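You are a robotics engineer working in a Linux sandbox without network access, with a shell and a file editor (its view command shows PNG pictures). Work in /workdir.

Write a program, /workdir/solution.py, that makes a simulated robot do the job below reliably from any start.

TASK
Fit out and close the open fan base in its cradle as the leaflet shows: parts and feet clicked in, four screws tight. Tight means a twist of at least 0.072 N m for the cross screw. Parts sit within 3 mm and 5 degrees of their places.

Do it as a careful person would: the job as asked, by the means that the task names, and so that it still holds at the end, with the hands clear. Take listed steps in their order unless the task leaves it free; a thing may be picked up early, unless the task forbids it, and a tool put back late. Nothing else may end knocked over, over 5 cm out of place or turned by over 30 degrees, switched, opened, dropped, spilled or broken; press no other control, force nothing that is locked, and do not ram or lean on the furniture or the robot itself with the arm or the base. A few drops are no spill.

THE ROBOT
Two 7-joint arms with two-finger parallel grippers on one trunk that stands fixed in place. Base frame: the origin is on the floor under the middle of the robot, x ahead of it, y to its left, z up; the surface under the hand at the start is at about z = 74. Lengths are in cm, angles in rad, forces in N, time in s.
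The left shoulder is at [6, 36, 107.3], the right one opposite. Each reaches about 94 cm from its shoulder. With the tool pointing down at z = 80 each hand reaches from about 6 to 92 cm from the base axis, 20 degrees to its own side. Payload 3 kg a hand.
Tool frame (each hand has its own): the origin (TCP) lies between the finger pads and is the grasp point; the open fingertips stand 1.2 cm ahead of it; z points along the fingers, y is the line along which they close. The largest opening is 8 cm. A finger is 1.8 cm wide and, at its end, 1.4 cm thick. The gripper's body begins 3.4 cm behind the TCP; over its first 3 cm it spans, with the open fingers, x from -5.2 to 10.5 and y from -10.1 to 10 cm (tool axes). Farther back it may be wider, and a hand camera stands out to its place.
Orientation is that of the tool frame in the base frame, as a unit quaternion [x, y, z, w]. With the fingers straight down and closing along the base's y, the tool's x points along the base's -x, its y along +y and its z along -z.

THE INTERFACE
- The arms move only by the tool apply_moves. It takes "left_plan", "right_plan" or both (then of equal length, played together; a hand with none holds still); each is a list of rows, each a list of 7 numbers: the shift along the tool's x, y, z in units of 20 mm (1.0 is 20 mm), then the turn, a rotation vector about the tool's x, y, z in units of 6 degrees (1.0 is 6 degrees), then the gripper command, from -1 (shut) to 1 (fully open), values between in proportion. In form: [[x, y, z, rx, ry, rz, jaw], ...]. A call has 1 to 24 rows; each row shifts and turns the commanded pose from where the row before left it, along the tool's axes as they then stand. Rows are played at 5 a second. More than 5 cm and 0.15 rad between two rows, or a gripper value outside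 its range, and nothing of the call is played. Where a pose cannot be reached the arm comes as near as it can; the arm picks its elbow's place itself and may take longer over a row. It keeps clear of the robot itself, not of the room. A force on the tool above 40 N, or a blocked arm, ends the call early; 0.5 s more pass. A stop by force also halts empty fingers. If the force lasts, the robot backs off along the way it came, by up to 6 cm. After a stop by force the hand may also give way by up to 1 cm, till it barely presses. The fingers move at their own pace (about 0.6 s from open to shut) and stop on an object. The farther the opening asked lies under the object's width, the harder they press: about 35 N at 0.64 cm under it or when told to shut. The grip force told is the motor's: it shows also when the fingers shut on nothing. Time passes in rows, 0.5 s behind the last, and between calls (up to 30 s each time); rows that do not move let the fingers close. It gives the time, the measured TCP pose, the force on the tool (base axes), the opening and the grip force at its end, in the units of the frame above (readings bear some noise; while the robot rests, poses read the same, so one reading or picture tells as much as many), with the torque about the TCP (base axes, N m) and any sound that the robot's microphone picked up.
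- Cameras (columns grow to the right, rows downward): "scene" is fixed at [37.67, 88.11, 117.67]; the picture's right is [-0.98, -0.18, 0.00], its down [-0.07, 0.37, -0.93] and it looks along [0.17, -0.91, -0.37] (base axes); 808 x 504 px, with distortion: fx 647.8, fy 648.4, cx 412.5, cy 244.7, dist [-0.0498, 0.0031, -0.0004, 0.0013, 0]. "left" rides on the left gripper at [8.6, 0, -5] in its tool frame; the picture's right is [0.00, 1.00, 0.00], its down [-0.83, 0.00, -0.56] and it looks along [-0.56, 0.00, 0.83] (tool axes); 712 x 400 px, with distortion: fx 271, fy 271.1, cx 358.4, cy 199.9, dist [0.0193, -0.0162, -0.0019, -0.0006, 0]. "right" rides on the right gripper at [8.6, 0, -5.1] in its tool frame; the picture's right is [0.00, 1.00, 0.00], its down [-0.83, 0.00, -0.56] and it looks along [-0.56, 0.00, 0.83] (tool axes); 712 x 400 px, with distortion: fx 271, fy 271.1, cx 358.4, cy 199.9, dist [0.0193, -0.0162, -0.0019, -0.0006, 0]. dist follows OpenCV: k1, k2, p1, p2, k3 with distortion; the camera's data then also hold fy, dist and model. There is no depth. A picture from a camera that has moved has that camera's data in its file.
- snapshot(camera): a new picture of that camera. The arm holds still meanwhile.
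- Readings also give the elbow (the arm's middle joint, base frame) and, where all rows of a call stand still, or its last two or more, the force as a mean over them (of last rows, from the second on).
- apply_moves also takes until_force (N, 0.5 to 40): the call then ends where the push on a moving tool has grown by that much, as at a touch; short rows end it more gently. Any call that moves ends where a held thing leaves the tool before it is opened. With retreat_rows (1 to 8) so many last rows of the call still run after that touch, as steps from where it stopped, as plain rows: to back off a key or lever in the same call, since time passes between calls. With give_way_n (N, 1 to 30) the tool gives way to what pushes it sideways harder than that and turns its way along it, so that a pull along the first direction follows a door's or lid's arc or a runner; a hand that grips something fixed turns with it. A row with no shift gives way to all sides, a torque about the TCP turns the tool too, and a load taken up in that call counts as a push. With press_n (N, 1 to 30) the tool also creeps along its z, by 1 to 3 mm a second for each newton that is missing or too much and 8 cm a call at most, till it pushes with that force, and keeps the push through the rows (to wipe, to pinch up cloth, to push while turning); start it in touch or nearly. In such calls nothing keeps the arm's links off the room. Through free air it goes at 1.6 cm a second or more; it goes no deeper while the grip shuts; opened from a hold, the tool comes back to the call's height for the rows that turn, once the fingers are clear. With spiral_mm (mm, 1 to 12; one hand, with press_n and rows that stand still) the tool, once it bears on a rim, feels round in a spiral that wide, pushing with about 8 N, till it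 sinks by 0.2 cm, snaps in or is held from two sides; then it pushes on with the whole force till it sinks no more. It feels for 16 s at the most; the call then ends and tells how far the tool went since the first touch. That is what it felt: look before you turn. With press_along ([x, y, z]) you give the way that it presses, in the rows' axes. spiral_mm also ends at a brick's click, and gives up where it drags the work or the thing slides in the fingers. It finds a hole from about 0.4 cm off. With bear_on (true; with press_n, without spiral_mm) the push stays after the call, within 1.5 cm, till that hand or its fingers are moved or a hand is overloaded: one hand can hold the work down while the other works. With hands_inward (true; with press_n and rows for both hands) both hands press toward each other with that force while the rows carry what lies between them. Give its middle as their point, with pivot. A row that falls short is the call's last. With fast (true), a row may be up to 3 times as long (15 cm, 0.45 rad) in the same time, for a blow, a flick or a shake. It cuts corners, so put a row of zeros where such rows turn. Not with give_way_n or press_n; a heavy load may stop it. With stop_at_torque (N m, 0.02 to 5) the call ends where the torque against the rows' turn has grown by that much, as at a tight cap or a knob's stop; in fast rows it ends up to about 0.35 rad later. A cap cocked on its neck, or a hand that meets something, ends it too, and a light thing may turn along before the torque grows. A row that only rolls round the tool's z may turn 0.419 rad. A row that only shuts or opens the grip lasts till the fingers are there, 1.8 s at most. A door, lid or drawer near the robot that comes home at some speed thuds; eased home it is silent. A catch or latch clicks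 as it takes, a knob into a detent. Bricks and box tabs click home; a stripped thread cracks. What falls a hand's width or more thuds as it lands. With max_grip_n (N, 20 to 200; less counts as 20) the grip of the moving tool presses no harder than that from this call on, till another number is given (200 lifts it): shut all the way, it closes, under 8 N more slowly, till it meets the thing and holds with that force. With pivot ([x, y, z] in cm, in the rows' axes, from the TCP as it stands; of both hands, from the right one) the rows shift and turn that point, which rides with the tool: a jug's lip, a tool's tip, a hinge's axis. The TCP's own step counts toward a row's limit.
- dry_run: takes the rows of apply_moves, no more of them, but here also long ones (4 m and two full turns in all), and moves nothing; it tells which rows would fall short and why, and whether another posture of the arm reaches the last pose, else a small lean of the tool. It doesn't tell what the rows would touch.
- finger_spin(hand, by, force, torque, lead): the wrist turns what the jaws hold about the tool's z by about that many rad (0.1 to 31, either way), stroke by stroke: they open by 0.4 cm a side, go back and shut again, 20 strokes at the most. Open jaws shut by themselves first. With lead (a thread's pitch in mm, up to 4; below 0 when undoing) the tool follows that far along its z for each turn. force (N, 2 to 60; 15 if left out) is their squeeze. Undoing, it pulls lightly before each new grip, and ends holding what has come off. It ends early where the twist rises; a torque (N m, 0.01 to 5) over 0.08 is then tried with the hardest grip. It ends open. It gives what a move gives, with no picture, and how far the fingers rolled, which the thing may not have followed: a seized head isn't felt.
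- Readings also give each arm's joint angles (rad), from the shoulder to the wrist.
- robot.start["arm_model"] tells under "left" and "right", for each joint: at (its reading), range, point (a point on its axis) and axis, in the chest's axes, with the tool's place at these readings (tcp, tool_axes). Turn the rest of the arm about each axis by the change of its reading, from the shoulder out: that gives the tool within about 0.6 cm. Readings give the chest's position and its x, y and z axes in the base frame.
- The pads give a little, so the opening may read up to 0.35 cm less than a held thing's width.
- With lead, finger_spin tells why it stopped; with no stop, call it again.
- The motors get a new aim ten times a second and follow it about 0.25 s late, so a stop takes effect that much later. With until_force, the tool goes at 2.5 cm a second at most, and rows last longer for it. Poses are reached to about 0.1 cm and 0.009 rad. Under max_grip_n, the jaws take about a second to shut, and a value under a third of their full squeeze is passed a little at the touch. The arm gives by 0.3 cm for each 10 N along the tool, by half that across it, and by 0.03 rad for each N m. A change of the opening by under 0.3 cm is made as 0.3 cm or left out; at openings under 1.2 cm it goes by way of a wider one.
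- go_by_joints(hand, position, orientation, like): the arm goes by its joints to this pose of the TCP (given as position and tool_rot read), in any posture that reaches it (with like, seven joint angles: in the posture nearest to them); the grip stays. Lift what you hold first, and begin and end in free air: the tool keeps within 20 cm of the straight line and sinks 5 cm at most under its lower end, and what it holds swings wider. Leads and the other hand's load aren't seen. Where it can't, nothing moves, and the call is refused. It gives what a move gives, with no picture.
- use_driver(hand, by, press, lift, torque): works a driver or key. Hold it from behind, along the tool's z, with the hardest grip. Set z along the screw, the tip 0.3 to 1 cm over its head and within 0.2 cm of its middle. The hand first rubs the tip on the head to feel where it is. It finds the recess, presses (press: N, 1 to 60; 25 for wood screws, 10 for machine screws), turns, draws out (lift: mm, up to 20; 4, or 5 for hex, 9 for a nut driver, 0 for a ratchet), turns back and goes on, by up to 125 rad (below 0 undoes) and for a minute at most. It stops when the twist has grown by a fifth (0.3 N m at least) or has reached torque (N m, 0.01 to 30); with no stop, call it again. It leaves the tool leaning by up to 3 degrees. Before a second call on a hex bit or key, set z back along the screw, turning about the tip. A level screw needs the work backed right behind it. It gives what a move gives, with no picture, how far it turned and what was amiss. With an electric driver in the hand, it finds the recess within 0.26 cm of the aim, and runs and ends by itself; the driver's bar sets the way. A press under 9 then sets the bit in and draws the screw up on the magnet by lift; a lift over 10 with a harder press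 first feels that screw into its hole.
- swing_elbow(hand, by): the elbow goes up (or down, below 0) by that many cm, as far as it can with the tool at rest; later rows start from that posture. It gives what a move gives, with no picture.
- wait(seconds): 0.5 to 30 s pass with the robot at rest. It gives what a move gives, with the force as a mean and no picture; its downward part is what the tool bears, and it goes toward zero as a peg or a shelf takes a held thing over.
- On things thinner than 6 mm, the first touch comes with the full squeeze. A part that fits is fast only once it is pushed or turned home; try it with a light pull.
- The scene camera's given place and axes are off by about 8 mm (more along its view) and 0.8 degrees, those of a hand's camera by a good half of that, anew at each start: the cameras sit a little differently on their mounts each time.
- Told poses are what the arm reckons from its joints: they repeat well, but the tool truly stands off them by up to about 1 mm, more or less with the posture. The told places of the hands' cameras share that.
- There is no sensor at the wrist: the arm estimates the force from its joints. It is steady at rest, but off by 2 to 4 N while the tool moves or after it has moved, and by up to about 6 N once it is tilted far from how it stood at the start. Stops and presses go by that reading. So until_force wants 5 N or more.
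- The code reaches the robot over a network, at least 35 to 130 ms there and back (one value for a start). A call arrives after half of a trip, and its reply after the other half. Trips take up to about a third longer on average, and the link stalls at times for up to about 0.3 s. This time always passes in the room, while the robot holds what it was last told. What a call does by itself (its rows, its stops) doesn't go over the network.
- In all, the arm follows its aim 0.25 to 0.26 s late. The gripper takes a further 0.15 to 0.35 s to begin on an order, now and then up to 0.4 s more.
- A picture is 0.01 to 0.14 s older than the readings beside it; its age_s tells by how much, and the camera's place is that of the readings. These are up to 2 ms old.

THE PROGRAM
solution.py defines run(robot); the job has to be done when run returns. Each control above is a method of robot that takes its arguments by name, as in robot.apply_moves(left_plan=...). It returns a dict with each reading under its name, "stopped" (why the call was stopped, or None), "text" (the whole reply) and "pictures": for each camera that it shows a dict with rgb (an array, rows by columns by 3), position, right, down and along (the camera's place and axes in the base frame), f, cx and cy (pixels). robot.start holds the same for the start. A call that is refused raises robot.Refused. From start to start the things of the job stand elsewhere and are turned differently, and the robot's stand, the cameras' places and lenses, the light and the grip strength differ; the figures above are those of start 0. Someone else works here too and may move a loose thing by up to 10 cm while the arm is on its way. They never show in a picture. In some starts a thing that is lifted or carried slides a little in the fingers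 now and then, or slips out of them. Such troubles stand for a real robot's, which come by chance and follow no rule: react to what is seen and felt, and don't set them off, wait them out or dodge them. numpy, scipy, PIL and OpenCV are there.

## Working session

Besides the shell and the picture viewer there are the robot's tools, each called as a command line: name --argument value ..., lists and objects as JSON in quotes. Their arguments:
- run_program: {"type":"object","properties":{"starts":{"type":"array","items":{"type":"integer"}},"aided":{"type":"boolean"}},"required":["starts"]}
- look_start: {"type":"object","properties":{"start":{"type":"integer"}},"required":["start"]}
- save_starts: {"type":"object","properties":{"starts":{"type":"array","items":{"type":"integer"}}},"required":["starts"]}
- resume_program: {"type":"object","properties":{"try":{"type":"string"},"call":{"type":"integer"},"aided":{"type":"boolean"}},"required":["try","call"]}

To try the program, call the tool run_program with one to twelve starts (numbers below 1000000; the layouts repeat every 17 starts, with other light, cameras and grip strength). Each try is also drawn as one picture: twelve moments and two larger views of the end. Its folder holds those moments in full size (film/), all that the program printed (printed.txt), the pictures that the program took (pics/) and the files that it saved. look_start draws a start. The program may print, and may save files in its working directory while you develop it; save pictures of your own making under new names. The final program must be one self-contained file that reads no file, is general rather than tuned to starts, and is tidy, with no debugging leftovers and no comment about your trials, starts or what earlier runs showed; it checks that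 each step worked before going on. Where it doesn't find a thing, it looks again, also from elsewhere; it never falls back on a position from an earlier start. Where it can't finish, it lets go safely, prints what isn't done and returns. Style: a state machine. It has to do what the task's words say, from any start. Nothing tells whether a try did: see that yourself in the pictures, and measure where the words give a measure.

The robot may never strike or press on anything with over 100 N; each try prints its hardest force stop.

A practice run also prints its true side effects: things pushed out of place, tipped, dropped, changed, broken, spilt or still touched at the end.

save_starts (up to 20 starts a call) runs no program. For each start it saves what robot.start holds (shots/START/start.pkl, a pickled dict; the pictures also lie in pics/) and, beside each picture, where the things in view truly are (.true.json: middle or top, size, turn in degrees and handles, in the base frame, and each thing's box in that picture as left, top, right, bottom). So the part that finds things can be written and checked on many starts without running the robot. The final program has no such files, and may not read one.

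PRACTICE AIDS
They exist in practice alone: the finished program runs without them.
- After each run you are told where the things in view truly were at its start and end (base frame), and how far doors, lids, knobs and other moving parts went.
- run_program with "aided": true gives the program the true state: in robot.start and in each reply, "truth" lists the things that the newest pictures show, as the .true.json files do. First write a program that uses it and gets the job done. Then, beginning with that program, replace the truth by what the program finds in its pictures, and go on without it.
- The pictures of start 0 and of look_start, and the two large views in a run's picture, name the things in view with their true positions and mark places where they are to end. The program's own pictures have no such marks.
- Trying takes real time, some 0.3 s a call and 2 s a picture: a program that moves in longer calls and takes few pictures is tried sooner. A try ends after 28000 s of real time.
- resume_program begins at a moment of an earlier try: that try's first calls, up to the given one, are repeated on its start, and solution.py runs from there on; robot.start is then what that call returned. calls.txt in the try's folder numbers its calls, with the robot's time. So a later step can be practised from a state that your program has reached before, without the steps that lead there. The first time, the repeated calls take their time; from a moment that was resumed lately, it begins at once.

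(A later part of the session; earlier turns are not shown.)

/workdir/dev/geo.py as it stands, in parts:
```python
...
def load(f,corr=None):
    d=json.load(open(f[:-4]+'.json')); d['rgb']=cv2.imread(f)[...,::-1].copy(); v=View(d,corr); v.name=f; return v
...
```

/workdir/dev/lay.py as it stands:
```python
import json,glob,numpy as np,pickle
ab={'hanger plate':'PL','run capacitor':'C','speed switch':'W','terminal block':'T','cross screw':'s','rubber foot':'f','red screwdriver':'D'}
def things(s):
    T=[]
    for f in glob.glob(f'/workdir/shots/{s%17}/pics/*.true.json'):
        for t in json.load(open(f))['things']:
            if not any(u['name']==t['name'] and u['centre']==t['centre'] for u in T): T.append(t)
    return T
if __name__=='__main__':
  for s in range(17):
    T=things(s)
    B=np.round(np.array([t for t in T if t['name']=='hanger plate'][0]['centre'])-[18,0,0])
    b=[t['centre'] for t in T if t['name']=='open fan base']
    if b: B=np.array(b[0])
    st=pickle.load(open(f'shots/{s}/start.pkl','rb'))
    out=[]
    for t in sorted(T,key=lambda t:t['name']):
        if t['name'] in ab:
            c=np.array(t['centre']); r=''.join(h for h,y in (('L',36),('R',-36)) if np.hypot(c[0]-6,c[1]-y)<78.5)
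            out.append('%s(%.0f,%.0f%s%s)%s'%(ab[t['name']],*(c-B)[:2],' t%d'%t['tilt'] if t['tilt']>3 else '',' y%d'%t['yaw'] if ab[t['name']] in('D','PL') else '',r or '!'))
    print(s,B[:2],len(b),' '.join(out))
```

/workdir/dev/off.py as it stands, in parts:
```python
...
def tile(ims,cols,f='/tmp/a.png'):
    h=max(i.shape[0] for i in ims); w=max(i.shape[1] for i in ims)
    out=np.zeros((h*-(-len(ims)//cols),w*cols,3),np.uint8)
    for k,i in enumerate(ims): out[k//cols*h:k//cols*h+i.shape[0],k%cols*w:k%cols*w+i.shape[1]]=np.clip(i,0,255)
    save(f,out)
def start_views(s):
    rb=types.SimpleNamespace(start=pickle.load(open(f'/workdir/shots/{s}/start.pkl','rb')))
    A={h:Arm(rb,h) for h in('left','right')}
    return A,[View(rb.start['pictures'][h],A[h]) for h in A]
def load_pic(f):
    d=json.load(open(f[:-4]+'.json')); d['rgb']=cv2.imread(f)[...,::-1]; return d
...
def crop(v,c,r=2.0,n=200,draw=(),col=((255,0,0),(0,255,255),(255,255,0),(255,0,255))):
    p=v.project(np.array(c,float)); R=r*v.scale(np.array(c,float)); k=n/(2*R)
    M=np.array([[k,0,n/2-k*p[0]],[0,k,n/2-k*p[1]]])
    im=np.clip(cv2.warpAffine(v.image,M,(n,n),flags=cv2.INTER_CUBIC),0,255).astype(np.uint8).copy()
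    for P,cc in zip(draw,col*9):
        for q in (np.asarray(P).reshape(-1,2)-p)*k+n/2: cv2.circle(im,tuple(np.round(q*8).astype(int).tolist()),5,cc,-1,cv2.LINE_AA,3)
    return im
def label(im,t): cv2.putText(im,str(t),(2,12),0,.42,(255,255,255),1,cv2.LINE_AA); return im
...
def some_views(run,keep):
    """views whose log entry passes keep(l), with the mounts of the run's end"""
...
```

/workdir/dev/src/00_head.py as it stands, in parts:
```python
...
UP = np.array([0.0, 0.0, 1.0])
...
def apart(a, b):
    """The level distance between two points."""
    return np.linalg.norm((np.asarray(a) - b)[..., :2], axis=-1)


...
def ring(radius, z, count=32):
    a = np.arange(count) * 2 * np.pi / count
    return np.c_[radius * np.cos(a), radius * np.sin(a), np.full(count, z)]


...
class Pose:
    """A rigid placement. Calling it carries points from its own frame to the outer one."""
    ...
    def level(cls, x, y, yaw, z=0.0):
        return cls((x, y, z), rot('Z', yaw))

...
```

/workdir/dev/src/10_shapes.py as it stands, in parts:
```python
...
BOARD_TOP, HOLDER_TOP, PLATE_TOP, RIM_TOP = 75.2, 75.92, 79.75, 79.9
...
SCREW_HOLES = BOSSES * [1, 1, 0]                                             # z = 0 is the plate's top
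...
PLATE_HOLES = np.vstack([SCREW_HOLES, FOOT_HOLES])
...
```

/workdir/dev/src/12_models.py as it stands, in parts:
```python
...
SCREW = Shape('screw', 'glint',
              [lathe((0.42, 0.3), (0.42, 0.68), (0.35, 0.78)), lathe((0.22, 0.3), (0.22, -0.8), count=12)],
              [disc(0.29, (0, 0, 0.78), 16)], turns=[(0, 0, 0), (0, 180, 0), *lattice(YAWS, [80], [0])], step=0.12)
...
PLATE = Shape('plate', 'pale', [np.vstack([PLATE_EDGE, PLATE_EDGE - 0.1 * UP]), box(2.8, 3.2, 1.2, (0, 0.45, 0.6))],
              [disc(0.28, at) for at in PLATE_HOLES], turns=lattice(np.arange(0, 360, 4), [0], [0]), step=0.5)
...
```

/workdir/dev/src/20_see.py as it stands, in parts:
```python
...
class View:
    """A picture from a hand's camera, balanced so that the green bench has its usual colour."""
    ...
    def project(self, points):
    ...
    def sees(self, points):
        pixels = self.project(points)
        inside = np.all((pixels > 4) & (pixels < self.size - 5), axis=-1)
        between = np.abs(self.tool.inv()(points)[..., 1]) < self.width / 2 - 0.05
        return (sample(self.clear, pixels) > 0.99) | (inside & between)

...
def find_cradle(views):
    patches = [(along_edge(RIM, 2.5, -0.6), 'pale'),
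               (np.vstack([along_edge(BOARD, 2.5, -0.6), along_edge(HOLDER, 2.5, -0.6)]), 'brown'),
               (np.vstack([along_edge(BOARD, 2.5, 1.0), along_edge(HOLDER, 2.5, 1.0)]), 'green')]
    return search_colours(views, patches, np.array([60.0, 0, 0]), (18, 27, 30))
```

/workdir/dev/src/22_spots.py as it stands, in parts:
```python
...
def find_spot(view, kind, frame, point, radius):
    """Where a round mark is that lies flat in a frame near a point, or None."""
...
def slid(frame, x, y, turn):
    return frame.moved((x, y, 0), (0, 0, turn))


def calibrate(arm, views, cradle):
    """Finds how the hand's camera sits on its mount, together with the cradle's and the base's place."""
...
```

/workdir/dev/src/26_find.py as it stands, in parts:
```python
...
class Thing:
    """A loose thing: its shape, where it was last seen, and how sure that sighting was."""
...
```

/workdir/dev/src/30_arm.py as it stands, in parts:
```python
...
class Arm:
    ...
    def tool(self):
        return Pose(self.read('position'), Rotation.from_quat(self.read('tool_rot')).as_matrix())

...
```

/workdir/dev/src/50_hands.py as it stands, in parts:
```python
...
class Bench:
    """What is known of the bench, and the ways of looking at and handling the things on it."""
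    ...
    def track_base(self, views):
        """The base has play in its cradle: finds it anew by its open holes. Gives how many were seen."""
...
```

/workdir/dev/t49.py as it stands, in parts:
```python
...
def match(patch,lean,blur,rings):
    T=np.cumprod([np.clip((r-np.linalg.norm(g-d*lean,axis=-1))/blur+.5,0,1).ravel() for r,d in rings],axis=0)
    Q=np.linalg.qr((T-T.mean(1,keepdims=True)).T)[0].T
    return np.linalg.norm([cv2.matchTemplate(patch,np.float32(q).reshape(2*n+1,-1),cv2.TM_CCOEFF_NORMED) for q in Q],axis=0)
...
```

run_program --starts '[75,76,77,78,79,80]'

```text
start 75: the program ran to its end; ended at 1850 s after 1150 calls; force stops 0; side effects: none; picture: runs/041_start75/film.png
truly, at the start (base frame, cm): hanger plate middle [77.2, 1.0, 74.6], turned -88.0 degrees; run capacitor middle [75.5, 26.7, 74.9], turned 119.0 degrees; speed switch middle [43.4, 2.4, 75.0], turned -6.0 degrees; terminal block middle [63.8, 24.7, 74.9], turned 146.0 degrees; cross screw middle [43.0, 10.3, 74.8], turned -16.0 degrees; cross screw middle [71.5, 1.4, 74.9], turned -121.0 degrees; cross screw middle [65.8, -14.6, 74.8], turned -70.0 degrees; cross screw middle [73.8, 4.6, 74.9], turned -105.0 degrees; rubber foot middle [43.4, -11.2, 75.0], turned -78.0 degrees; rubber foot middle [77.3, -19.5, 75.0], turned -82.0 degrees; rubber foot middle [72.7, -6.9, 75.1], turned -107.0 degrees; solder tube middle [61.0, 42.4, 87.2], turned -90.0 degrees; open fan base middle [59.0, 1.0, 77.5], turned -90.0 degrees; red screwdriver middle [71.7, -29.1, 75.5], turned 1.0 degrees; fuse tube middle [61.0, 49.2, 86.2], turned -90.0 degrees; sleeve bush middle [58.5, -41.5, 74.7], turned -90.0 degrees
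truly, at the end (base frame, cm): hanger plate middle [59.2, 1.1, 80.3], turned -90.0 degrees; cross screw middle [61.1, -8.3, 79.4], turned -109.0 degrees; cross screw middle [56.6, 11.2, 79.4], turned -165.0 degrees; cross screw middle [61.6, 11.2, 79.4], turned -120.0 degrees; cross screw middle [57.1, -8.3, 79.4], turned 36.0 degrees; rubber foot middle [59.1, 9.4, 80.3], turned -148.0 degrees; rubber foot middle [55.6, -4.4, 80.3], turned -84.0 degrees; rubber foot middle [62.8, -4.4, 80.3], turned -62.0 degrees; checked towel middle [41.1, 69.5, 83.6], its own corners [[27.0, 51.7, 83.6], [55.0, 51.8, 83.6], [54.3, 87.2, 83.6], [27.4, 87.4, 83.6]], 99% lying open; fuse tube middle [61.0, 49.2, 86.2], turned -90.0 degrees; solder tube middle [61.0, 42.4, 87.2], turned -90.0 degrees; round capacitor middle [61.0, 56.0, 86.9], turned -90.0 degrees; oil bottle middle [61.0, 62.8, 89.0], turned -90.0 degrees; studded end shield middle [55.0, -52.0, 78.1], turned -84.0 degrees; copper wire reel middle [61.0, 69.1, 86.0], turned -90.0 degrees; felt ring middle [52.5, -41.5, 74.7], turned -90.0 degrees
make_room: the screw slipped from the fingers
set_screw: the screw slipped from the fingers
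set_screw: the fingers did not get hold of the screw
set_screw: the fingers did not get hold of the screw
set_screw: the fingers did not get hold of the screw
set_screw: the fingers did not get hold of the screw
Screw 1 is tight at 0.21 N m.
Screw 2 is tight at 0.26 N m.
Screw 3 is tight at 0.21 N m.
Screw 4 is tight at 0.22 N m.
fit_foot: the foot is not where it was
Done: parts, plate and feet are in and the screws are tight.

start 76: the program ran to its end; ended at 1776 s after 1313 calls; force stops 0; side effects: none; picture: runs/041_start76/film.png
truly, at the start (base frame, cm): hanger plate middle [81.6, -3.9, 74.6], turned -88.0 degrees; run capacitor middle [45.5, 19.8, 74.9], turned 77.0 degrees; speed switch middle [42.8, 5.2, 75.0], turned 90.0 degrees; terminal block middle [81.1, 22.2, 74.9], turned 2.0 degrees; cross screw middle [53.2, -9.5, 74.8], turned -134.0 degrees; cross screw middle [84.3, -4.0, 74.9], turned 137.0 degrees; cross screw middle [52.1, -22.8, 74.8], turned -166.0 degrees; cross screw middle [84.1, -18.9, 74.8], turned 144.0 degrees; rubber foot middle [49.7, -1.2, 75.0], turned 170.0 degrees; rubber foot middle [48.9, -9.1, 75.0], turned 144.0 degrees; rubber foot middle [74.5, -18.5, 75.0], turned 135.0 degrees; solder tube middle [66.0, 37.4, 87.2], turned -90.0 degrees; open fan base middle [64.0, -4.0, 77.5], turned -90.0 degrees; fuse tube middle [66.0, 44.2, 86.2], turned -90.0 degrees; red screwdriver middle [70.1, -33.0, 75.5], turned 31.0 degrees; felt ring middle [57.5, -46.5, 74.7], turned -90.0 degrees
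truly, at the end (base frame, cm): hanger plate middle [63.9, -3.9, 80.3], turned -92.0 degrees; run capacitor middle [64.2, 1.2, 77.9], turned -92.0 degrees; speed switch middle [63.9, -4.4, 78.1], turned 88.0 degrees; terminal block middle [63.7, -10.0, 78.0], turned -92.0 degrees; cross screw middle [61.6, -13.3, 79.4], turned -100.0 degrees; cross screw middle [61.8, 6.2, 79.4], turned 53.0 degrees; cross screw middle [65.6, -13.5, 79.4], turned 121.0 degrees; cross screw middle [62.6, -23.3, 76.0], turned 177.0 degrees; rubber foot middle [49.7, -1.2, 75.0], turned 170.0 degrees; rubber foot middle [48.9, -9.1, 75.0], turned 144.0 degrees; rubber foot middle [74.5, -18.5, 75.0], turned 135.0 degrees; checked towel middle [46.1, 64.5, 83.6], its own corners [[32.0, 46.7, 83.6], [60.0, 46.8, 83.6], [59.3, 82.2, 83.6], [32.4, 82.4, 83.6]], 99% lying open; felt ring middle [57.5, -46.5, 74.7], turned -90.0 degrees; studded end shield middle [60.0, -57.0, 78.1], turned -84.0 degrees; sleeve bush middle [63.5, -46.5, 74.7], turned -90.0 degrees
set_screw: the screw did not go into its hole
set_screw: the screw did not go into its hole
set_screw: the screw did not go into its hole
set_screw: the screw did not go into its hole
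set_screw: the screw did not go into its hole
set_screw: the screw did not go into its hole
Not done: a screw is down, not tight; a screw is down, not tight; a screw is out, not tight; a screw is down, not tight; a foot is not in; a foot is not in; a foot is not in

start 77: the program ran to its end; ended at 1495 s after 900 calls; force stops 1, the hardest at 40 N; side effects: none; picture: runs/041_start77/film.png
truly, at the start (base frame, cm): hanger plate middle [81.5, -4.7, 74.6], turned -87.0 degrees; run capacitor middle [45.4, -10.5, 74.9], turned -88.0 degrees; speed switch middle [47.3, 19.4, 75.0], turned 18.0 degrees; terminal block middle [65.6, 15.0, 74.9], turned -118.0 degrees; cross screw middle [80.1, -14.9, 74.9], turned -49.0 degrees; cross screw middle [53.6, 5.0, 74.8], turned -170.0 degrees; cross screw middle [75.4, -8.6, 74.8], turned 88.0 degrees; cross screw middle [82.2, 5.4, 74.9], turned -13.0 degrees; rubber foot middle [66.8, -19.0, 75.0], turned 3.0 degrees; rubber foot middle [53.9, -22.9, 75.0], turned 73.0 degrees; rubber foot middle [78.5, -8.6, 75.1], turned 76.0 degrees; solder tube middle [66.0, 37.4, 87.2], turned -90.0 degrees; fuse tube middle [66.0, 44.2, 86.2], turned -90.0 degrees; red screwdriver middle [67.8, -37.1, 75.5], turned 0.0 degrees; open fan base middle [64.0, -4.0, 77.5], turned -90.0 degrees; felt ring middle [57.5, -46.5, 74.7], turned -90.0 degrees
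truly, at the end (base frame, cm): hanger plate middle [64.1, -3.9, 80.3], turned -91.0 degrees; terminal block middle [64.0, -9.8, 78.0], turned -90.0 degrees; cross screw middle [66.7, 6.2, 79.4], turned -84.0 degrees; cross screw middle [62.0, -13.2, 79.4], turned 132.0 degrees; cross screw middle [66.0, -13.3, 79.4], turned 40.0 degrees; cross screw middle [61.7, 6.3, 79.4], turned -70.0 degrees; rubber foot middle [60.5, -9.4, 80.3], turned -114.0 degrees; rubber foot middle [67.7, -9.4, 80.3], turned 90.0 degrees; rubber foot middle [64.2, 4.4, 80.3], turned 73.0 degrees; checked towel middle [46.1, 64.5, 83.6], its own corners [[32.1, 46.6, 83.6], [60.0, 46.8, 83.6], [59.4, 82.2, 83.6], [32.4, 82.3, 83.6]], 99% lying open; round capacitor middle [66.0, 51.0, 86.9], turned -90.0 degrees; oil bottle middle [66.0, 57.8, 89.0], turned -90.0 degrees; fuse tube middle [66.0, 44.2, 86.2], turned -90.0 degrees; solder tube middle [66.0, 37.4, 87.2], turned -90.0 degrees; copper wire reel middle [66.0, 64.1, 86.0], turned -90.0 degrees; felt ring middle [57.5, -46.5, 74.7], turned -90.0 degrees
Screw 1 is tight at 0.26 N m.
Screw 2 is tight at 0.23 N m.
Screw 3 is tight at 0.20 N m.
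Screw 4 is tight at 0.24 N m.
Done: parts, plate and feet are in and the screws are tight.

start 78: the program ran to its end; ended at 1313 s after 774 calls; force stops 0; side effects: none; picture: runs/041_start78/film.png
truly, at the start (base frame, cm): hanger plate middle [77.2, 1.0, 74.6], turned -88.0 degrees; run capacitor middle [64.3, 23.0, 74.9], turned -106.0 degrees; speed switch middle [77.8, 18.8, 75.0], turned -48.0 degrees; terminal block middle [82.1, 27.3, 74.9], turned -168.0 degrees; cross screw middle [47.5, 2.1, 74.8], turned 180.0 degrees; cross screw middle [69.2, -15.9, 74.8], turned -40.0 degrees; cross screw middle [68.8, -21.1, 74.8], turned 133.0 degrees; cross screw middle [69.7, 11.4, 74.8], turned 108.0 degrees; rubber foot middle [75.2, -8.9, 75.1], turned 73.0 degrees; rubber foot middle [49.1, -10.0, 75.0], turned -145.0 degrees; rubber foot middle [46.8, -17.9, 75.0], turned -27.0 degrees; solder tube middle [61.0, 42.4, 87.2], turned -90.0 degrees; open fan base middle [59.0, 1.0, 77.5], turned -90.0 degrees; fuse tube middle [61.0, 49.2, 86.2], turned -90.0 degrees; red screwdriver middle [64.7, -27.0, 75.5], turned -1.0 degrees; felt ring middle [52.5, -41.5, 74.7], turned -90.0 degrees
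truly, at the end (base frame, cm): hanger plate middle [59.1, 1.1, 80.3], turned -90.0 degrees; cross screw middle [56.7, 11.2, 79.4], turned 135.0 degrees; cross screw middle [61.0, -8.3, 79.4], turned -85.0 degrees; cross screw middle [57.0, -8.3, 79.4], turned 151.0 degrees; cross screw middle [61.7, 11.2, 79.4], turned 66.0 degrees; rubber foot middle [55.4, -4.3, 80.3], turned 106.0 degrees; rubber foot middle [59.1, 9.4, 80.3], turned -145.0 degrees; rubber foot middle [62.6, -4.4, 80.3], turned -14.0 degrees; checked towel middle [41.1, 69.5, 83.6], its own corners [[27.1, 51.6, 83.6], [55.0, 51.8, 83.6], [54.4, 87.2, 83.6], [27.4, 87.3, 83.6]], 99% lying open; fuse tube middle [61.0, 49.2, 86.2], turned -90.0 degrees; solder tube middle [61.0, 42.4, 87.2], turned -90.0 degrees; studded end shield middle [55.0, -52.0, 78.1], turned -84.0 degrees; felt ring middle [52.5, -41.5, 74.7], turned -90.0 degrees; sleeve bush middle [58.5, -41.5, 74.7], turned -90.0 degrees; shaft spacer middle [64.5, -41.5, 74.6], turned -90.0 degrees; wound stator middle [67.5, -52.0, 75.9], turned -95.0 degrees
Screw 1 is tight at 0.22 N m.
Screw 2 is tight at 0.25 N m.
Screw 3 is tight at 0.25 N m.
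Screw 4 is tight at 0.20 N m.
fit_foot: the foot is not where it was
Done: parts, plate and feet are in and the screws are tight.

start 79: the program ran to its end; ended at 1537 s after 928 calls; force stops 0; side effects: none; picture: runs/041_start79/film.png
truly, at the start (base frame, cm): hanger plate middle [82.3, 11.4, 74.6], turned -89.0 degrees; run capacitor middle [49.7, 9.5, 74.9], turned -60.0 degrees; speed switch middle [63.2, 31.8, 75.0], turned 169.0 degrees; terminal block middle [51.3, 30.3, 74.9], turned 113.0 degrees; cross screw middle [76.4, 10.7, 74.9], turned -48.0 degrees; cross screw middle [48.2, -5.0, 74.8], turned 36.0 degrees; cross screw middle [53.8, -9.0, 74.8], turned -122.0 degrees; cross screw middle [87.0, 7.4, 74.9], turned -128.0 degrees; rubber foot middle [63.4, -16.8, 74.9], turned -102.0 degrees; rubber foot middle [79.3, 7.1, 75.1], turned 52.0 degrees; rubber foot middle [81.4, -9.2, 75.0], turned 72.0 degrees; solder tube middle [66.0, 52.4, 87.2], turned -90.0 degrees; red screwdriver middle [68.9, -22.5, 75.5], turned -20.0 degrees; felt ring middle [57.5, -31.5, 74.7], turned -90.0 degrees; sleeve bush middle [63.5, -31.5, 74.7], turned -90.0 degrees; fuse tube middle [66.0, 59.2, 86.2], turned -90.0 degrees
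truly, at the end (base frame, cm): hanger plate middle [64.1, 11.2, 80.3], turned -91.0 degrees; cross screw middle [66.0, 1.7, 79.4], turned 175.0 degrees; cross screw middle [62.0, 1.8, 79.4], turned 42.0 degrees; cross screw middle [61.7, 21.3, 79.4], turned -169.0 degrees; cross screw middle [66.7, 21.2, 79.4], turned -138.0 degrees; rubber foot middle [64.3, 19.5, 80.3], turned 13.0 degrees; rubber foot middle [67.6, 5.6, 80.3], turned 63.0 degrees; rubber foot middle [60.4, 5.8, 80.3], turned 58.0 degrees; solder tube middle [66.0, 52.4, 87.2], turned -90.0 degrees; fuse tube middle [66.0, 59.2, 86.2], turned -90.0 degrees; studded end shield middle [60.0, -42.0, 78.1], turned -84.0 degrees; felt ring middle [57.5, -31.5, 74.7], turned -90.0 degrees
Screw 1 is tight at 0.29 N m.
Screw 2 is tight at 0.23 N m.
Screw 3 is tight at 0.23 N m.
Screw 4 is tight at 0.26 N m.
Done: parts, plate and feet are in and the screws are tight.

start 80: the program ran to its end; ended at 1509 s after 899 calls; force stops 0; side effects: none; picture: runs/041_start80/film.png
truly, at the start (base frame, cm): hanger plate middle [77.2, -4.0, 74.6], turned -88.0 degrees; run capacitor middle [51.4, 13.6, 74.9], turned 24.0 degrees; speed switch middle [46.2, 2.5, 75.0], turned -126.0 degrees; terminal block middle [79.9, 14.8, 74.9], turned -163.0 degrees; cross screw middle [68.4, -12.5, 74.8], turned 21.0 degrees; cross screw middle [69.7, 5.0, 74.8], turned -135.0 degrees; cross screw middle [43.3, -2.2, 74.8], turned -157.0 degrees; cross screw middle [43.4, -17.1, 74.8], turned 133.0 degrees; rubber foot middle [77.8, -4.6, 76.3], turned -148.0 degrees; rubber foot middle [70.8, -9.1, 75.0], turned 176.0 degrees; rubber foot middle [76.6, -24.0, 75.0], turned -130.0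 degrees; solder tube middle [61.0, 37.4, 87.2], turned -90.0 degrees; red screwdriver middle [60.0, -37.9, 75.5], turned -13.0 degrees; sleeve bush middle [58.5, -46.5, 74.7], turned -90.0 degrees; felt ring middle [52.5, -46.5, 74.7], turned -90.0 degrees; shaft spacer middle [64.5, -46.5, 74.6], turned -90.0 degrees
truly, at the end (base frame, cm): hanger plate middle [59.0, -4.0, 80.3], turned -91.0 degrees; terminal block middle [58.9, -9.9, 78.0], turned -91.0 degrees; cross screw middle [61.7, 6.2, 79.4], turned -28.0 degrees; cross screw middle [56.8, -13.3, 79.4], turned 175.0 degrees; cross screw middle [56.7, 6.2, 79.4], turned 160.0 degrees; cross screw middle [60.8, -13.3, 79.4], turned 29.0 degrees; rubber foot middle [62.5, -9.5, 80.3], turned -115.0 degrees; rubber foot middle [55.3, -9.4, 80.3], turned 152.0 degrees; rubber foot middle [59.2, 4.3, 80.3], turned -141.0 degrees; round capacitor middle [61.0, 51.0, 86.9], turned -90.0 degrees; fuse tube middle [61.0, 44.2, 86.2], turned -90.0 degrees; solder tube middle [61.0, 37.4, 87.2], turned -90.0 degrees; felt ring middle [52.5, -46.5, 74.7], turned -90.0 degrees; studded end shield middle [55.0, -57.0, 78.1], turned -84.0 degrees; sleeve bush middle [58.5, -46.5, 74.7], turned -90.0 degrees; red screwdriver middle [60.2, -37.7, 75.5], turned -14.0 degrees
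fit_part: the terminal block did not click in
make_room: the foot slipped from the fingers
Screw 1 is tight at 0.21 N m.
Screw 2 is tight at 0.23 N m.
Screw 3 is tight at 0.28 N m.
Screw 4 is tight at 0.22 N m.
Done: parts, plate and feet are in and the screws are tight.
```

```bash
cd /workdir; ls runs/041_start76; ls runs/041_start76/pics | tail -60 | tr '\n' ' '; sed -n '700,716p' runs/041_start76/calls.txt | cut -c1-250
```

```text
calls.txt
film
film.png
pics
printed.txt
solution.py
830_right.json 830_right.png 841_right.json 841_right.png 843_right.json 843_right.png 850_right.json 850_right.png 852_right.json 852_right.png 862_right.json 862_right.png 864_right.json 864_right.png 874_right.json 874_right.png 876_right.json 876_right.png 886_right.json 886_right.png 888_right.json 888_right.png 899_right.json 899_right.png 901_right.json 901_right.png 911_right.json 911_right.png 913_right.json 913_right.png 921_right.json 921_right.png 923_right.json 923_right.png 934_right.json 934_right.png 936_right.json 936_right.png 945_right.json 945_right.png 947_right.json 947_right.png 949_right.json 949_right.png 952_right.json 952_right.png 963_right.json 963_right.png 965_right.json 965_right.png 975_right.json 975_right.png 977_right.json 977_right.png 987_right.json 987_right.png 989_right.json 989_right.png 999_right.json 999_right.png 700 1065.4 s apply_moves
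701 1065.5 s snapshot
702 1067.0 s apply_moves
703 1067.1 s snapshot
704 1067.9 s apply_moves
705 1068.8 s apply_moves
706 1069.6 s apply_moves
707 1070.4 s apply_moves
708 1072.3 s apply_moves
709 1073.2 s apply_moves
710 1074.6 s apply_moves
711 1077.0 s apply_moves
712 1077.8 s apply_moves
713 1077.9 s snapshot
714 1079.4 s apply_moves
715 1079.5 s snapshot
716 1080.3 s apply_moves
```

```bash
cd /workdir && python - <<'E'
import cv2,numpy as np
ims=[cv2.imread(f'runs/041_start76/pics/{n}_right.png') for n in (701,703,841,843)]
ims=[cv2.resize(i[60:340,200:520],None,fx=2,fy=2,interpolation=cv2.INTER_CUBIC) for i in ims]
cv2.imwrite('/tmp/a.png',np.vstack([np.hstack(ims[:2]),np.hstack(ims[2:])]))
E
```

```text
[ WARN:0@0.006] global loadsave.cpp:275 findDecoder imread_('runs/041_start76/pics/701_right.png'): can't open/read file: check file path/integrity
[ WARN:0@0.006] global loadsave.cpp:275 findDecoder imread_('runs/041_start76/pics/703_right.png'): can't open/read file: check file path/integrity
Traceback (most recent call last):
  File "<stdin>", line 3, in <module>
TypeError: 'NoneType' object is not subscriptable
```

View /tmp/a.png

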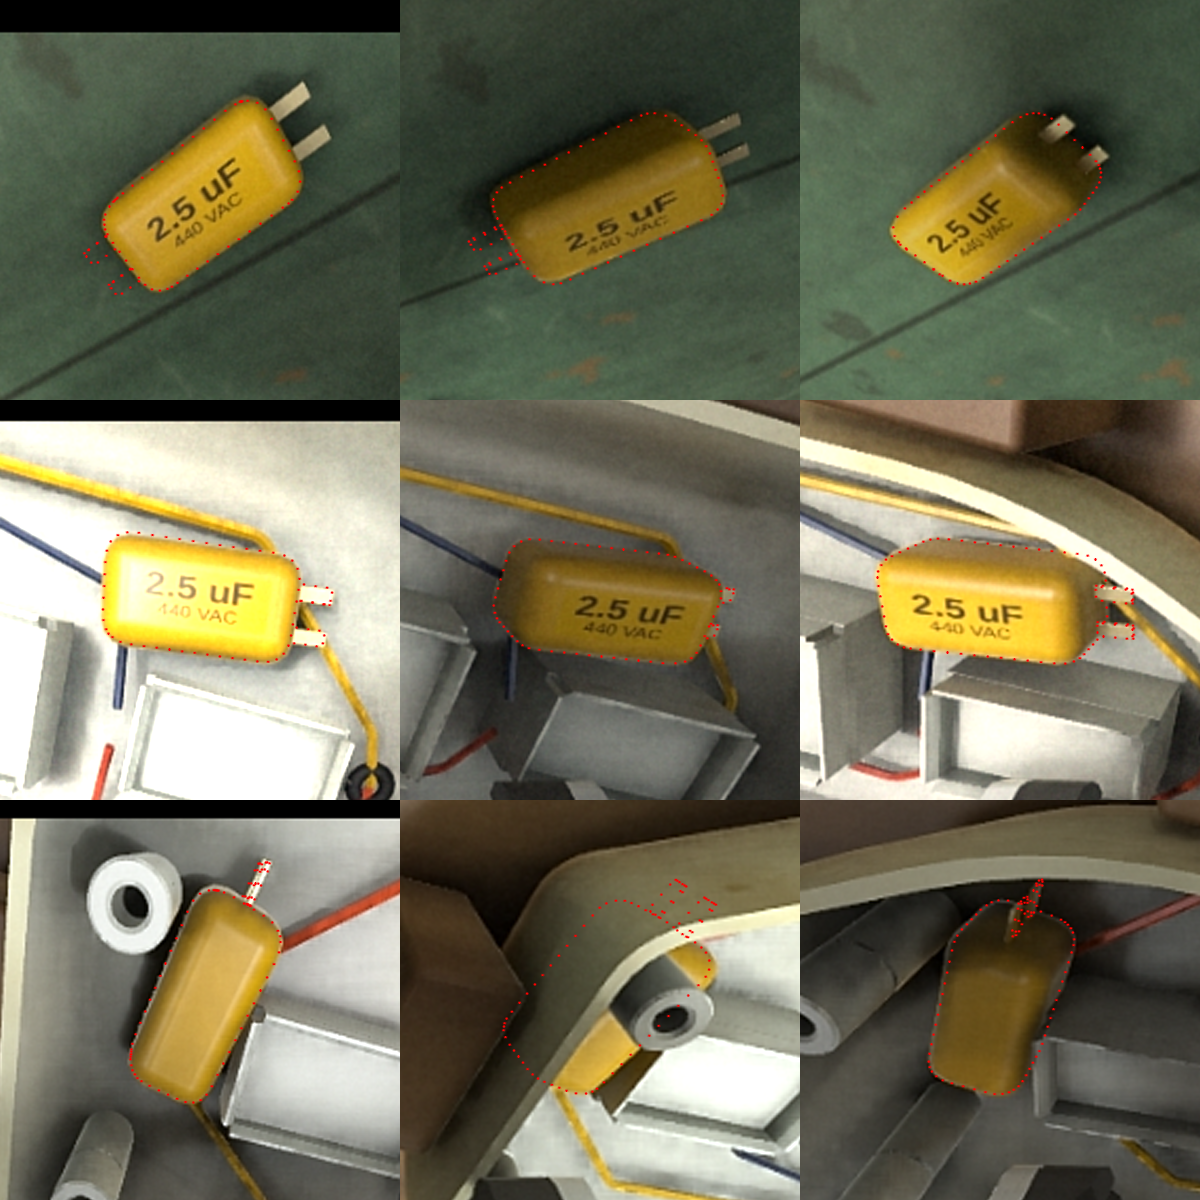

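```bash
cd /workdir && cat > dev/q.py <<'E'
# q.py RUN cols scale x0,y0,x1,y1 n...   (runs without recorder)
import cv2,numpy as np,glob,sys
run,cols,k=sys.argv[1],int(sys.argv[2]),float(sys.argv[3]); x0,y0,x1,y1=map(int,sys.argv[4].split(','))
ims=[]
for n in sys.argv[5:]:
    f=glob.glob(f'/workdir/runs/{run}/pics/{int(n):03d}_*.png')[0]
    i=cv2.resize(cv2.imread(f)[y0:y1,x0:x1],None,fx=k,fy=k,interpolation=cv2.INTER_CUBIC)
    cv2.putText(i,f.split('/')[-1][:-4],(3,14),0,.5,(0,0,255),1); ims.append(i)
ims+=[ims[0]*0]*(-len(ims)%cols)
cv2.imwrite('/tmp/a.png',np.vstack([np.hstack(ims[i:i+cols]) for i in range(0,len(ims),cols)]))
E
ls runs/041_start76/pics | grep png | sort -n | awk -F'[_.]' '$1>330{printf "%s%s ",$1,substr($2,1,1)}' | cut -c1-700; python dev/q.py 041_start76 2 2.5 260,150,460,300 701 703 841 843
```

```text
333r 335r 337r 349r 351r 360r 412r 414r 416r 418r 430r 432r 439r 441r 450r 506r 508r 510r 512r 524r 526r 536r 538r 548r 550r 561r 563r 573r 575r 585r 587r 597r 599r 610r 612r 622r 624r 634r 636r 644r 647r 656r 658r 660r 662r 673r 675r 683r 686r 694r 696r 706r 708r 717r 719r 729r 731r 740r 742r 752r 754r 764r 766r 776r 778r 788r 790r 799r 801r 803r 805r 816r 818r 828r 830r 841r 843r 850r 852r 862r 864r 874r 876r 886r 888r 899r 901r 911r 913r 921r 923r 934r 936r 945r 947r 949r 952r 963r 965r 975r 977r 987r 989r 999r 1001r 1012r 1014r 1024r 1026r 1036r 1038r 1048r 1050r 1060r 1062r 1072r 1074r 1083r 1085r 1094r 1096r 1098r 1100r 1111r 1113r 1123r 1125r 1132r 1134r 1145r 1147r 1155r 1157r 1167r Traceback (most recent call last):
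  File "/workdir/dev/q.py", line 6, in <module>
    f=glob.glob(f'/workdir/runs/{run}/pics/{int(n):03d}_*.png')[0]
      ~~~~~~~~~~~~~~~~~~~~~~~~~~~~~~~~~~~~~~~~~~~~~~~~~~~~~~~~~^^^
IndexError: list index out of range
```

View /tmp/a.png

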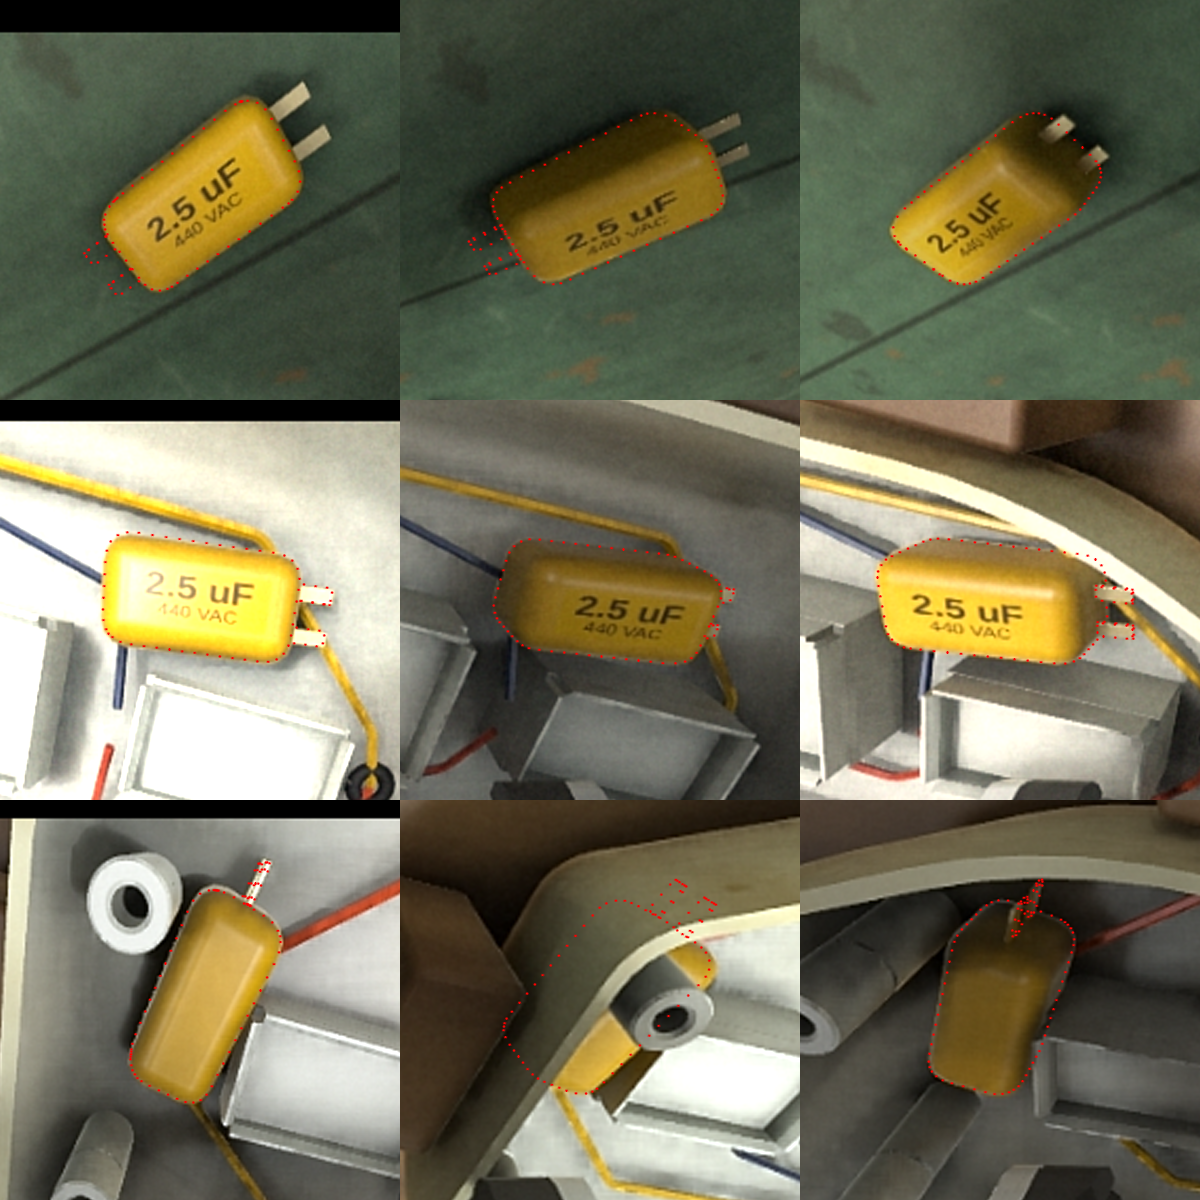

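```bash
cd /workdir && rm /tmp/a.png; python dev/q.py 041_start76 2 2.4 250,90,470,260 524 526 841 843 && echo ok
```

```text
ok
```

View /tmp/a.png

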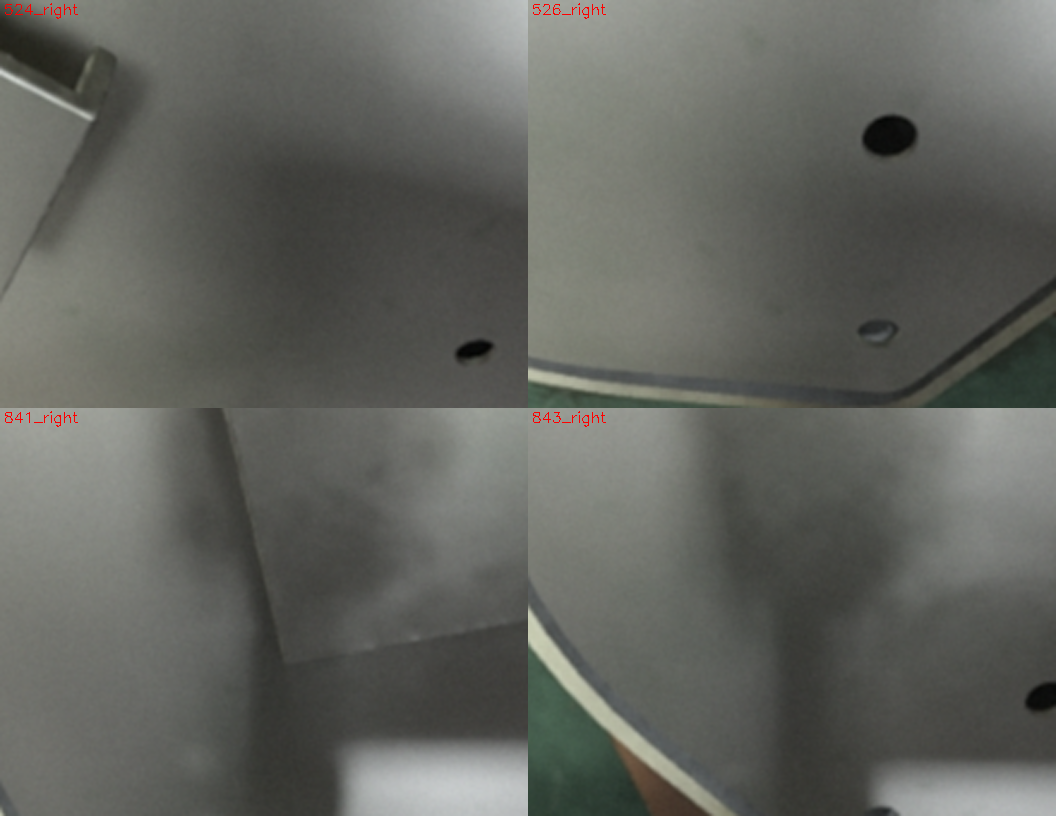

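```bash
cd /workdir && python dev/q.py 041_start76 2 1.25 130,100,590,400 441 526 538 843 && echo ok
```

```text
ok
```

View /tmp/a.png

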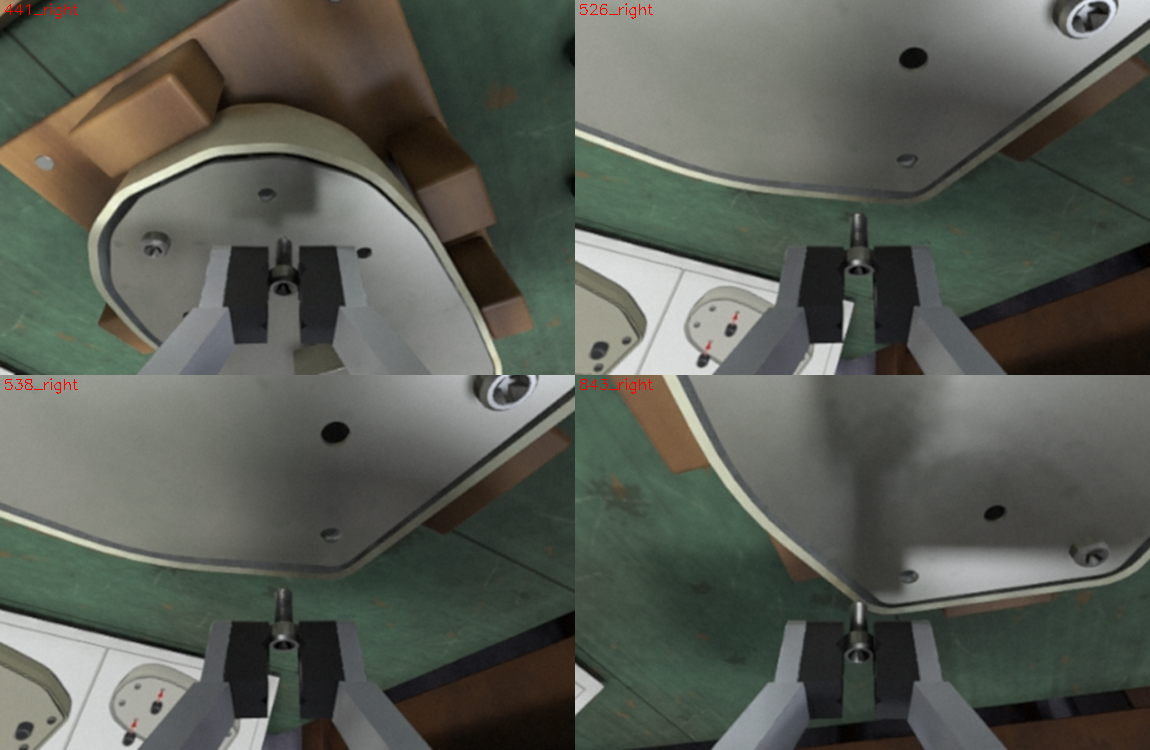

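save_starts --starts '[75,76]'

```text
shots/75: start.pkl, pics/000_scene.true.json, pics/000_right.true.json, pics/000_left.true.json
shots/76: start.pkl, pics/000_scene.true.json, pics/000_right.true.json, pics/000_left.true.json
```

```bash
cd /workdir/dev; ls ../runs/041_start76/pics | grep png | sort -n | awk -F'[_.]' '$1<330{printf "%d%s ",$1,substr($2,1,1)}'
```

```text
0l 0r 0s 1l 2r 8r 10r 13r 16r 18r 21r 29l 31l 33l 36l 38l 41l 44l 46l 48l 51l 53l 55l 58l 60l 62l 66l 68l 72l 84l 96l 99l 101l 104l 106l 108l 118l 131l 133l 135l 138l 140l 142l 152l 169r 171r 173r 176r 188r 190r 200r 202r 212r 214r 216r 219r 221r 223r 233r 242r 244r 246r 248r 251r 253r 265r 267r 274r 
```

```bash
cd /workdir/dev && cat >> off.py <<'E'
def bare_run(run):
    """run without recorder: -> arms, get(n,width), cradle (right arm's); calibrates from the first tour"""
    s=int(run.split('start')[-1]); A,_=start_views(s if os.path.exists(f'/workdir/shots/{s}') else s%17)
    fs={int(os.path.basename(f).split('_')[0]):f for f in glob.glob(f'/workdir/runs/{run}/pics/*.png') if 'scene' not in f}; del fs[0]
    def get(n,width=8.0):
        a=A['left' if 'left' in fs[n] else 'right']; v=View(load_pic(fs[n]),a); v.width=width; v.n=n; return v
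    ns=sorted(fs); c=find_cradle([get(n) for n in ns[:2]])[0]
    for own in (ns[2:8],ns[8:14]):
        V=[get(n) for n in own]; c,b,g=calibrate(V[0].arm,V,c); V[0].arm.cradle=c
    return A,get,ns
E
cat > t76.py <<'E'
from off import *
A,get,ns=bare_run('041_start76'); c=A['right'].cradle; print(c.p,c.yaw)
base=Pose.level(64.0,-3.95,-1)
for n in [265,267,274,349,351,360,432,441,450,526]:
    v=get(n,.8); out=[]
    for i,p in enumerate(PLATE_HOLES+PLATE_TOP*UP):
        if v.sees(base(p)):
            f=find_spot(v,'eye',base,p,.9)
            out.append((i,None if f is None else (f-c(p))[:2].round(2).tolist()))
    print(n,v.tool.p,out)
E
python t76.py
```

```text
[63.95 -3.87  0.  ] 0.14225583527960978
265 [ 66.79 -10.8   82.51] [(1, [-0.06, -0.08]), (3, [-0.04, -0.0]), (5, None), (6, [-0.04, -0.01])]
267 [ 65.42 -12.28  82.38] [(1, [-0.03, -0.04]), (3, [-0.05, -0.04]), (5, [-0.03, -0.03])]
274 [ 65.95 -13.38  83.48] [(1, [-0.03, -0.08]), (3, [0.01, -0.14]), (5, [0.02, -0.12]), (6, [0.01, -0.12])]
349 [60.54  3.83 82.52] []
351 [62.32  6.46 82.45] [(0, [0.24, 0.05]), (4, None)]
360 [61.59  6.31 83.55] [(0, [0.16, 0.22]), (2, None), (5, [-0.05, 0.11])]
432 [ 62.35 -12.79  82.48] [(1, [0.04, 0.13]), (3, [-0.63, 0.61]), (6, [-0.28, 0.11])]
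441 [ 61.7  -12.15  82.48] [(1, [0.05, 0.15]), (3, [-0.42, 0.03])]
450 [ 61.44 -13.18  83.57] [(1, None), (2, None), (3, [0.6, -0.04]), (4, None), (6, [-0.28, 0.12])]
526 [69.13  6.1  82.56] [(0, None), (2, [0.32, -0.25]), (4, [0.22, -0.13])]
```

```bash
cd /workdir/dev && cat > t77.py <<'E'
from off import *
A,get,ns=bare_run('041_start76'); c=A['right'].cradle
for start in (c,slid(c,.05,-.05,.004),slid(c,-.05,0,-.004)):
    B=Bench.__new__(Bench); B.base=start; B.cradle=c; B.fitted=[Thing(PLATE,Pose(PLATE_TOP*UP))]; out=[]
    for n,w,put in [(267,.8,1),(274,1.8,None),(351,.8,0),(360,1.8,None),(432,.8,None),(441,.8,3),(450,1.8,None),(526,.8,None)]:
        g=B.track_base([get(n,w)]); out.append('%d:%d %s %.1f'%(n,g,(B.base.p-c.p)[:2],B.base.yaw))
        if put is not None: B.fitted.append(Thing(SCREW,Pose(SCREW_HOLES[put])))
    print(*out,sep=' | ')
E
python t77.py; python - <<'E'
import glob,re,pickle,numpy as np
# spread of the base about the cradle in earlier runs
rows=[]
for f in sorted(glob.glob('/workdir/runs/03[1-48]_start*/log.txt')):
    L={l['n']:l for l in pickle.load(open(f[:-7]+'views.pkl','rb'))}; last=None
    for l in open(f):
        m=re.match(r'\d+ t\d+  base (\[.*?\]) (\d+) \[(.*?)\] (\S+)',l)
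        if m:
            v=L[eval(m[1])[0]]; p,R=v['cradle']; d=np.array(m[3].split(),float)-p[:2]; y=float(m[4])-np.degrees(np.arctan2(R[1,0],R[0,0]))
            ends=np.array([d+[s*10*np.radians(y),0] for s in(1,-1)])
            rows.append((np.linalg.norm(ends,axis=1).max(),0 if last is None else np.linalg.norm(ends-last,axis=1).max(),y,int(m[2]),f.split('/')[-2],v['n'])); last=ends
print(len(rows),np.percentile([r[0] for r in rows],[50,90,99,100]).round(2))
for r in sorted(rows)[-8:]: print('%.2f jump %.2f yaw %.1f'%r[:3],*r[3:])
E
```

```text
267:3 [-0.04 -0.05] 0.2 | 274:3 [-0.   -0.13] 0.2 | 351:1 [0.1  0.02] -0.6 | 360:2 [0.11 0.05] -0.6 | 432:1 [0.68 0.37] -7.7 | 441:1 [ 0.7  -0.27] -6.8 | 450:1 [ 0.41 -0.39] -7.3 | 526:0 [ 0.41 -0.39] -7.3
267:3 [-0.04 -0.05] 0.2 | 274:3 [-0.   -0.13] 0.2 | 351:1 [0.1  0.02] -0.6 | 360:2 [0.11 0.05] -0.6 | 432:1 [0.68 0.37] -7.7 | 441:1 [ 0.7  -0.27] -6.8 | 450:1 [ 0.41 -0.39] -7.3 | 526:0 [ 0.41 -0.39] -7.3
267:3 [-0.04 -0.05] 0.2 | 274:3 [ 0.   -0.13] 0.2 | 351:1 [0.1  0.02] -0.6 | 360:2 [0.11 0.05] -0.6 | 432:1 [0.68 0.37] -7.7 | 441:1 [ 0.69 -0.27] -6.8 | 450:1 [ 0.41 -0.39] -7.2 | 526:0 [ 0.41 -0.39] -7.2
707 [0.35 0.54 0.63 1.07]
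0.63 jump 0.04 yaw -1.2 1 034_start65 1069
0.64 jump 0.17 yaw -2.1 2 034_start63 630
0.65 jump 0.07 yaw -2.2 1 034_start63 897
0.67 jump 0.34 yaw -1.8 2 033_start53 303
0.67 jump 0.21 yaw -2.3 2 031_start38 501
0.93 jump 0.83 yaw -3.2 1 034_start65 407
1.06 jump 0.98 yaw -2.6 1 038_start73 334
1.07 jump 1.12 yaw -3.4 2 031_start50 583
```

```bash
cd /workdir/dev && cat > t78.py <<'E'
from off import *
A,get,ns=bare_run('041_start76'); c=A['right'].cradle; ims=[]
def show(v,c,base):
    for p in PLATE_HOLES+PLATE_TOP*UP:
        f=find_spot(v,'eye',base,p,.9) if v.sees(base(p)) else None
        if f is not None and apart(f,c(p))>.62: ims.append(label(crop(v,f,2,230,[v.project(f+ring(.4,0,16))]),(f-c(p))[:2]))
show(get(432,.8),c,Pose.level(64.0,-3.95,-1))
for run,n in(('034_start65',407),('038_start73',334),('031_start50',583)):
    v=some_views(run,lambda l:l['n']==n)[n]; show(v,Pose(*v.log['cradle']),Pose(*v.log['base']))
tile(ims,4); print(len(ims))
E
python t78.py
```

```text
3
```

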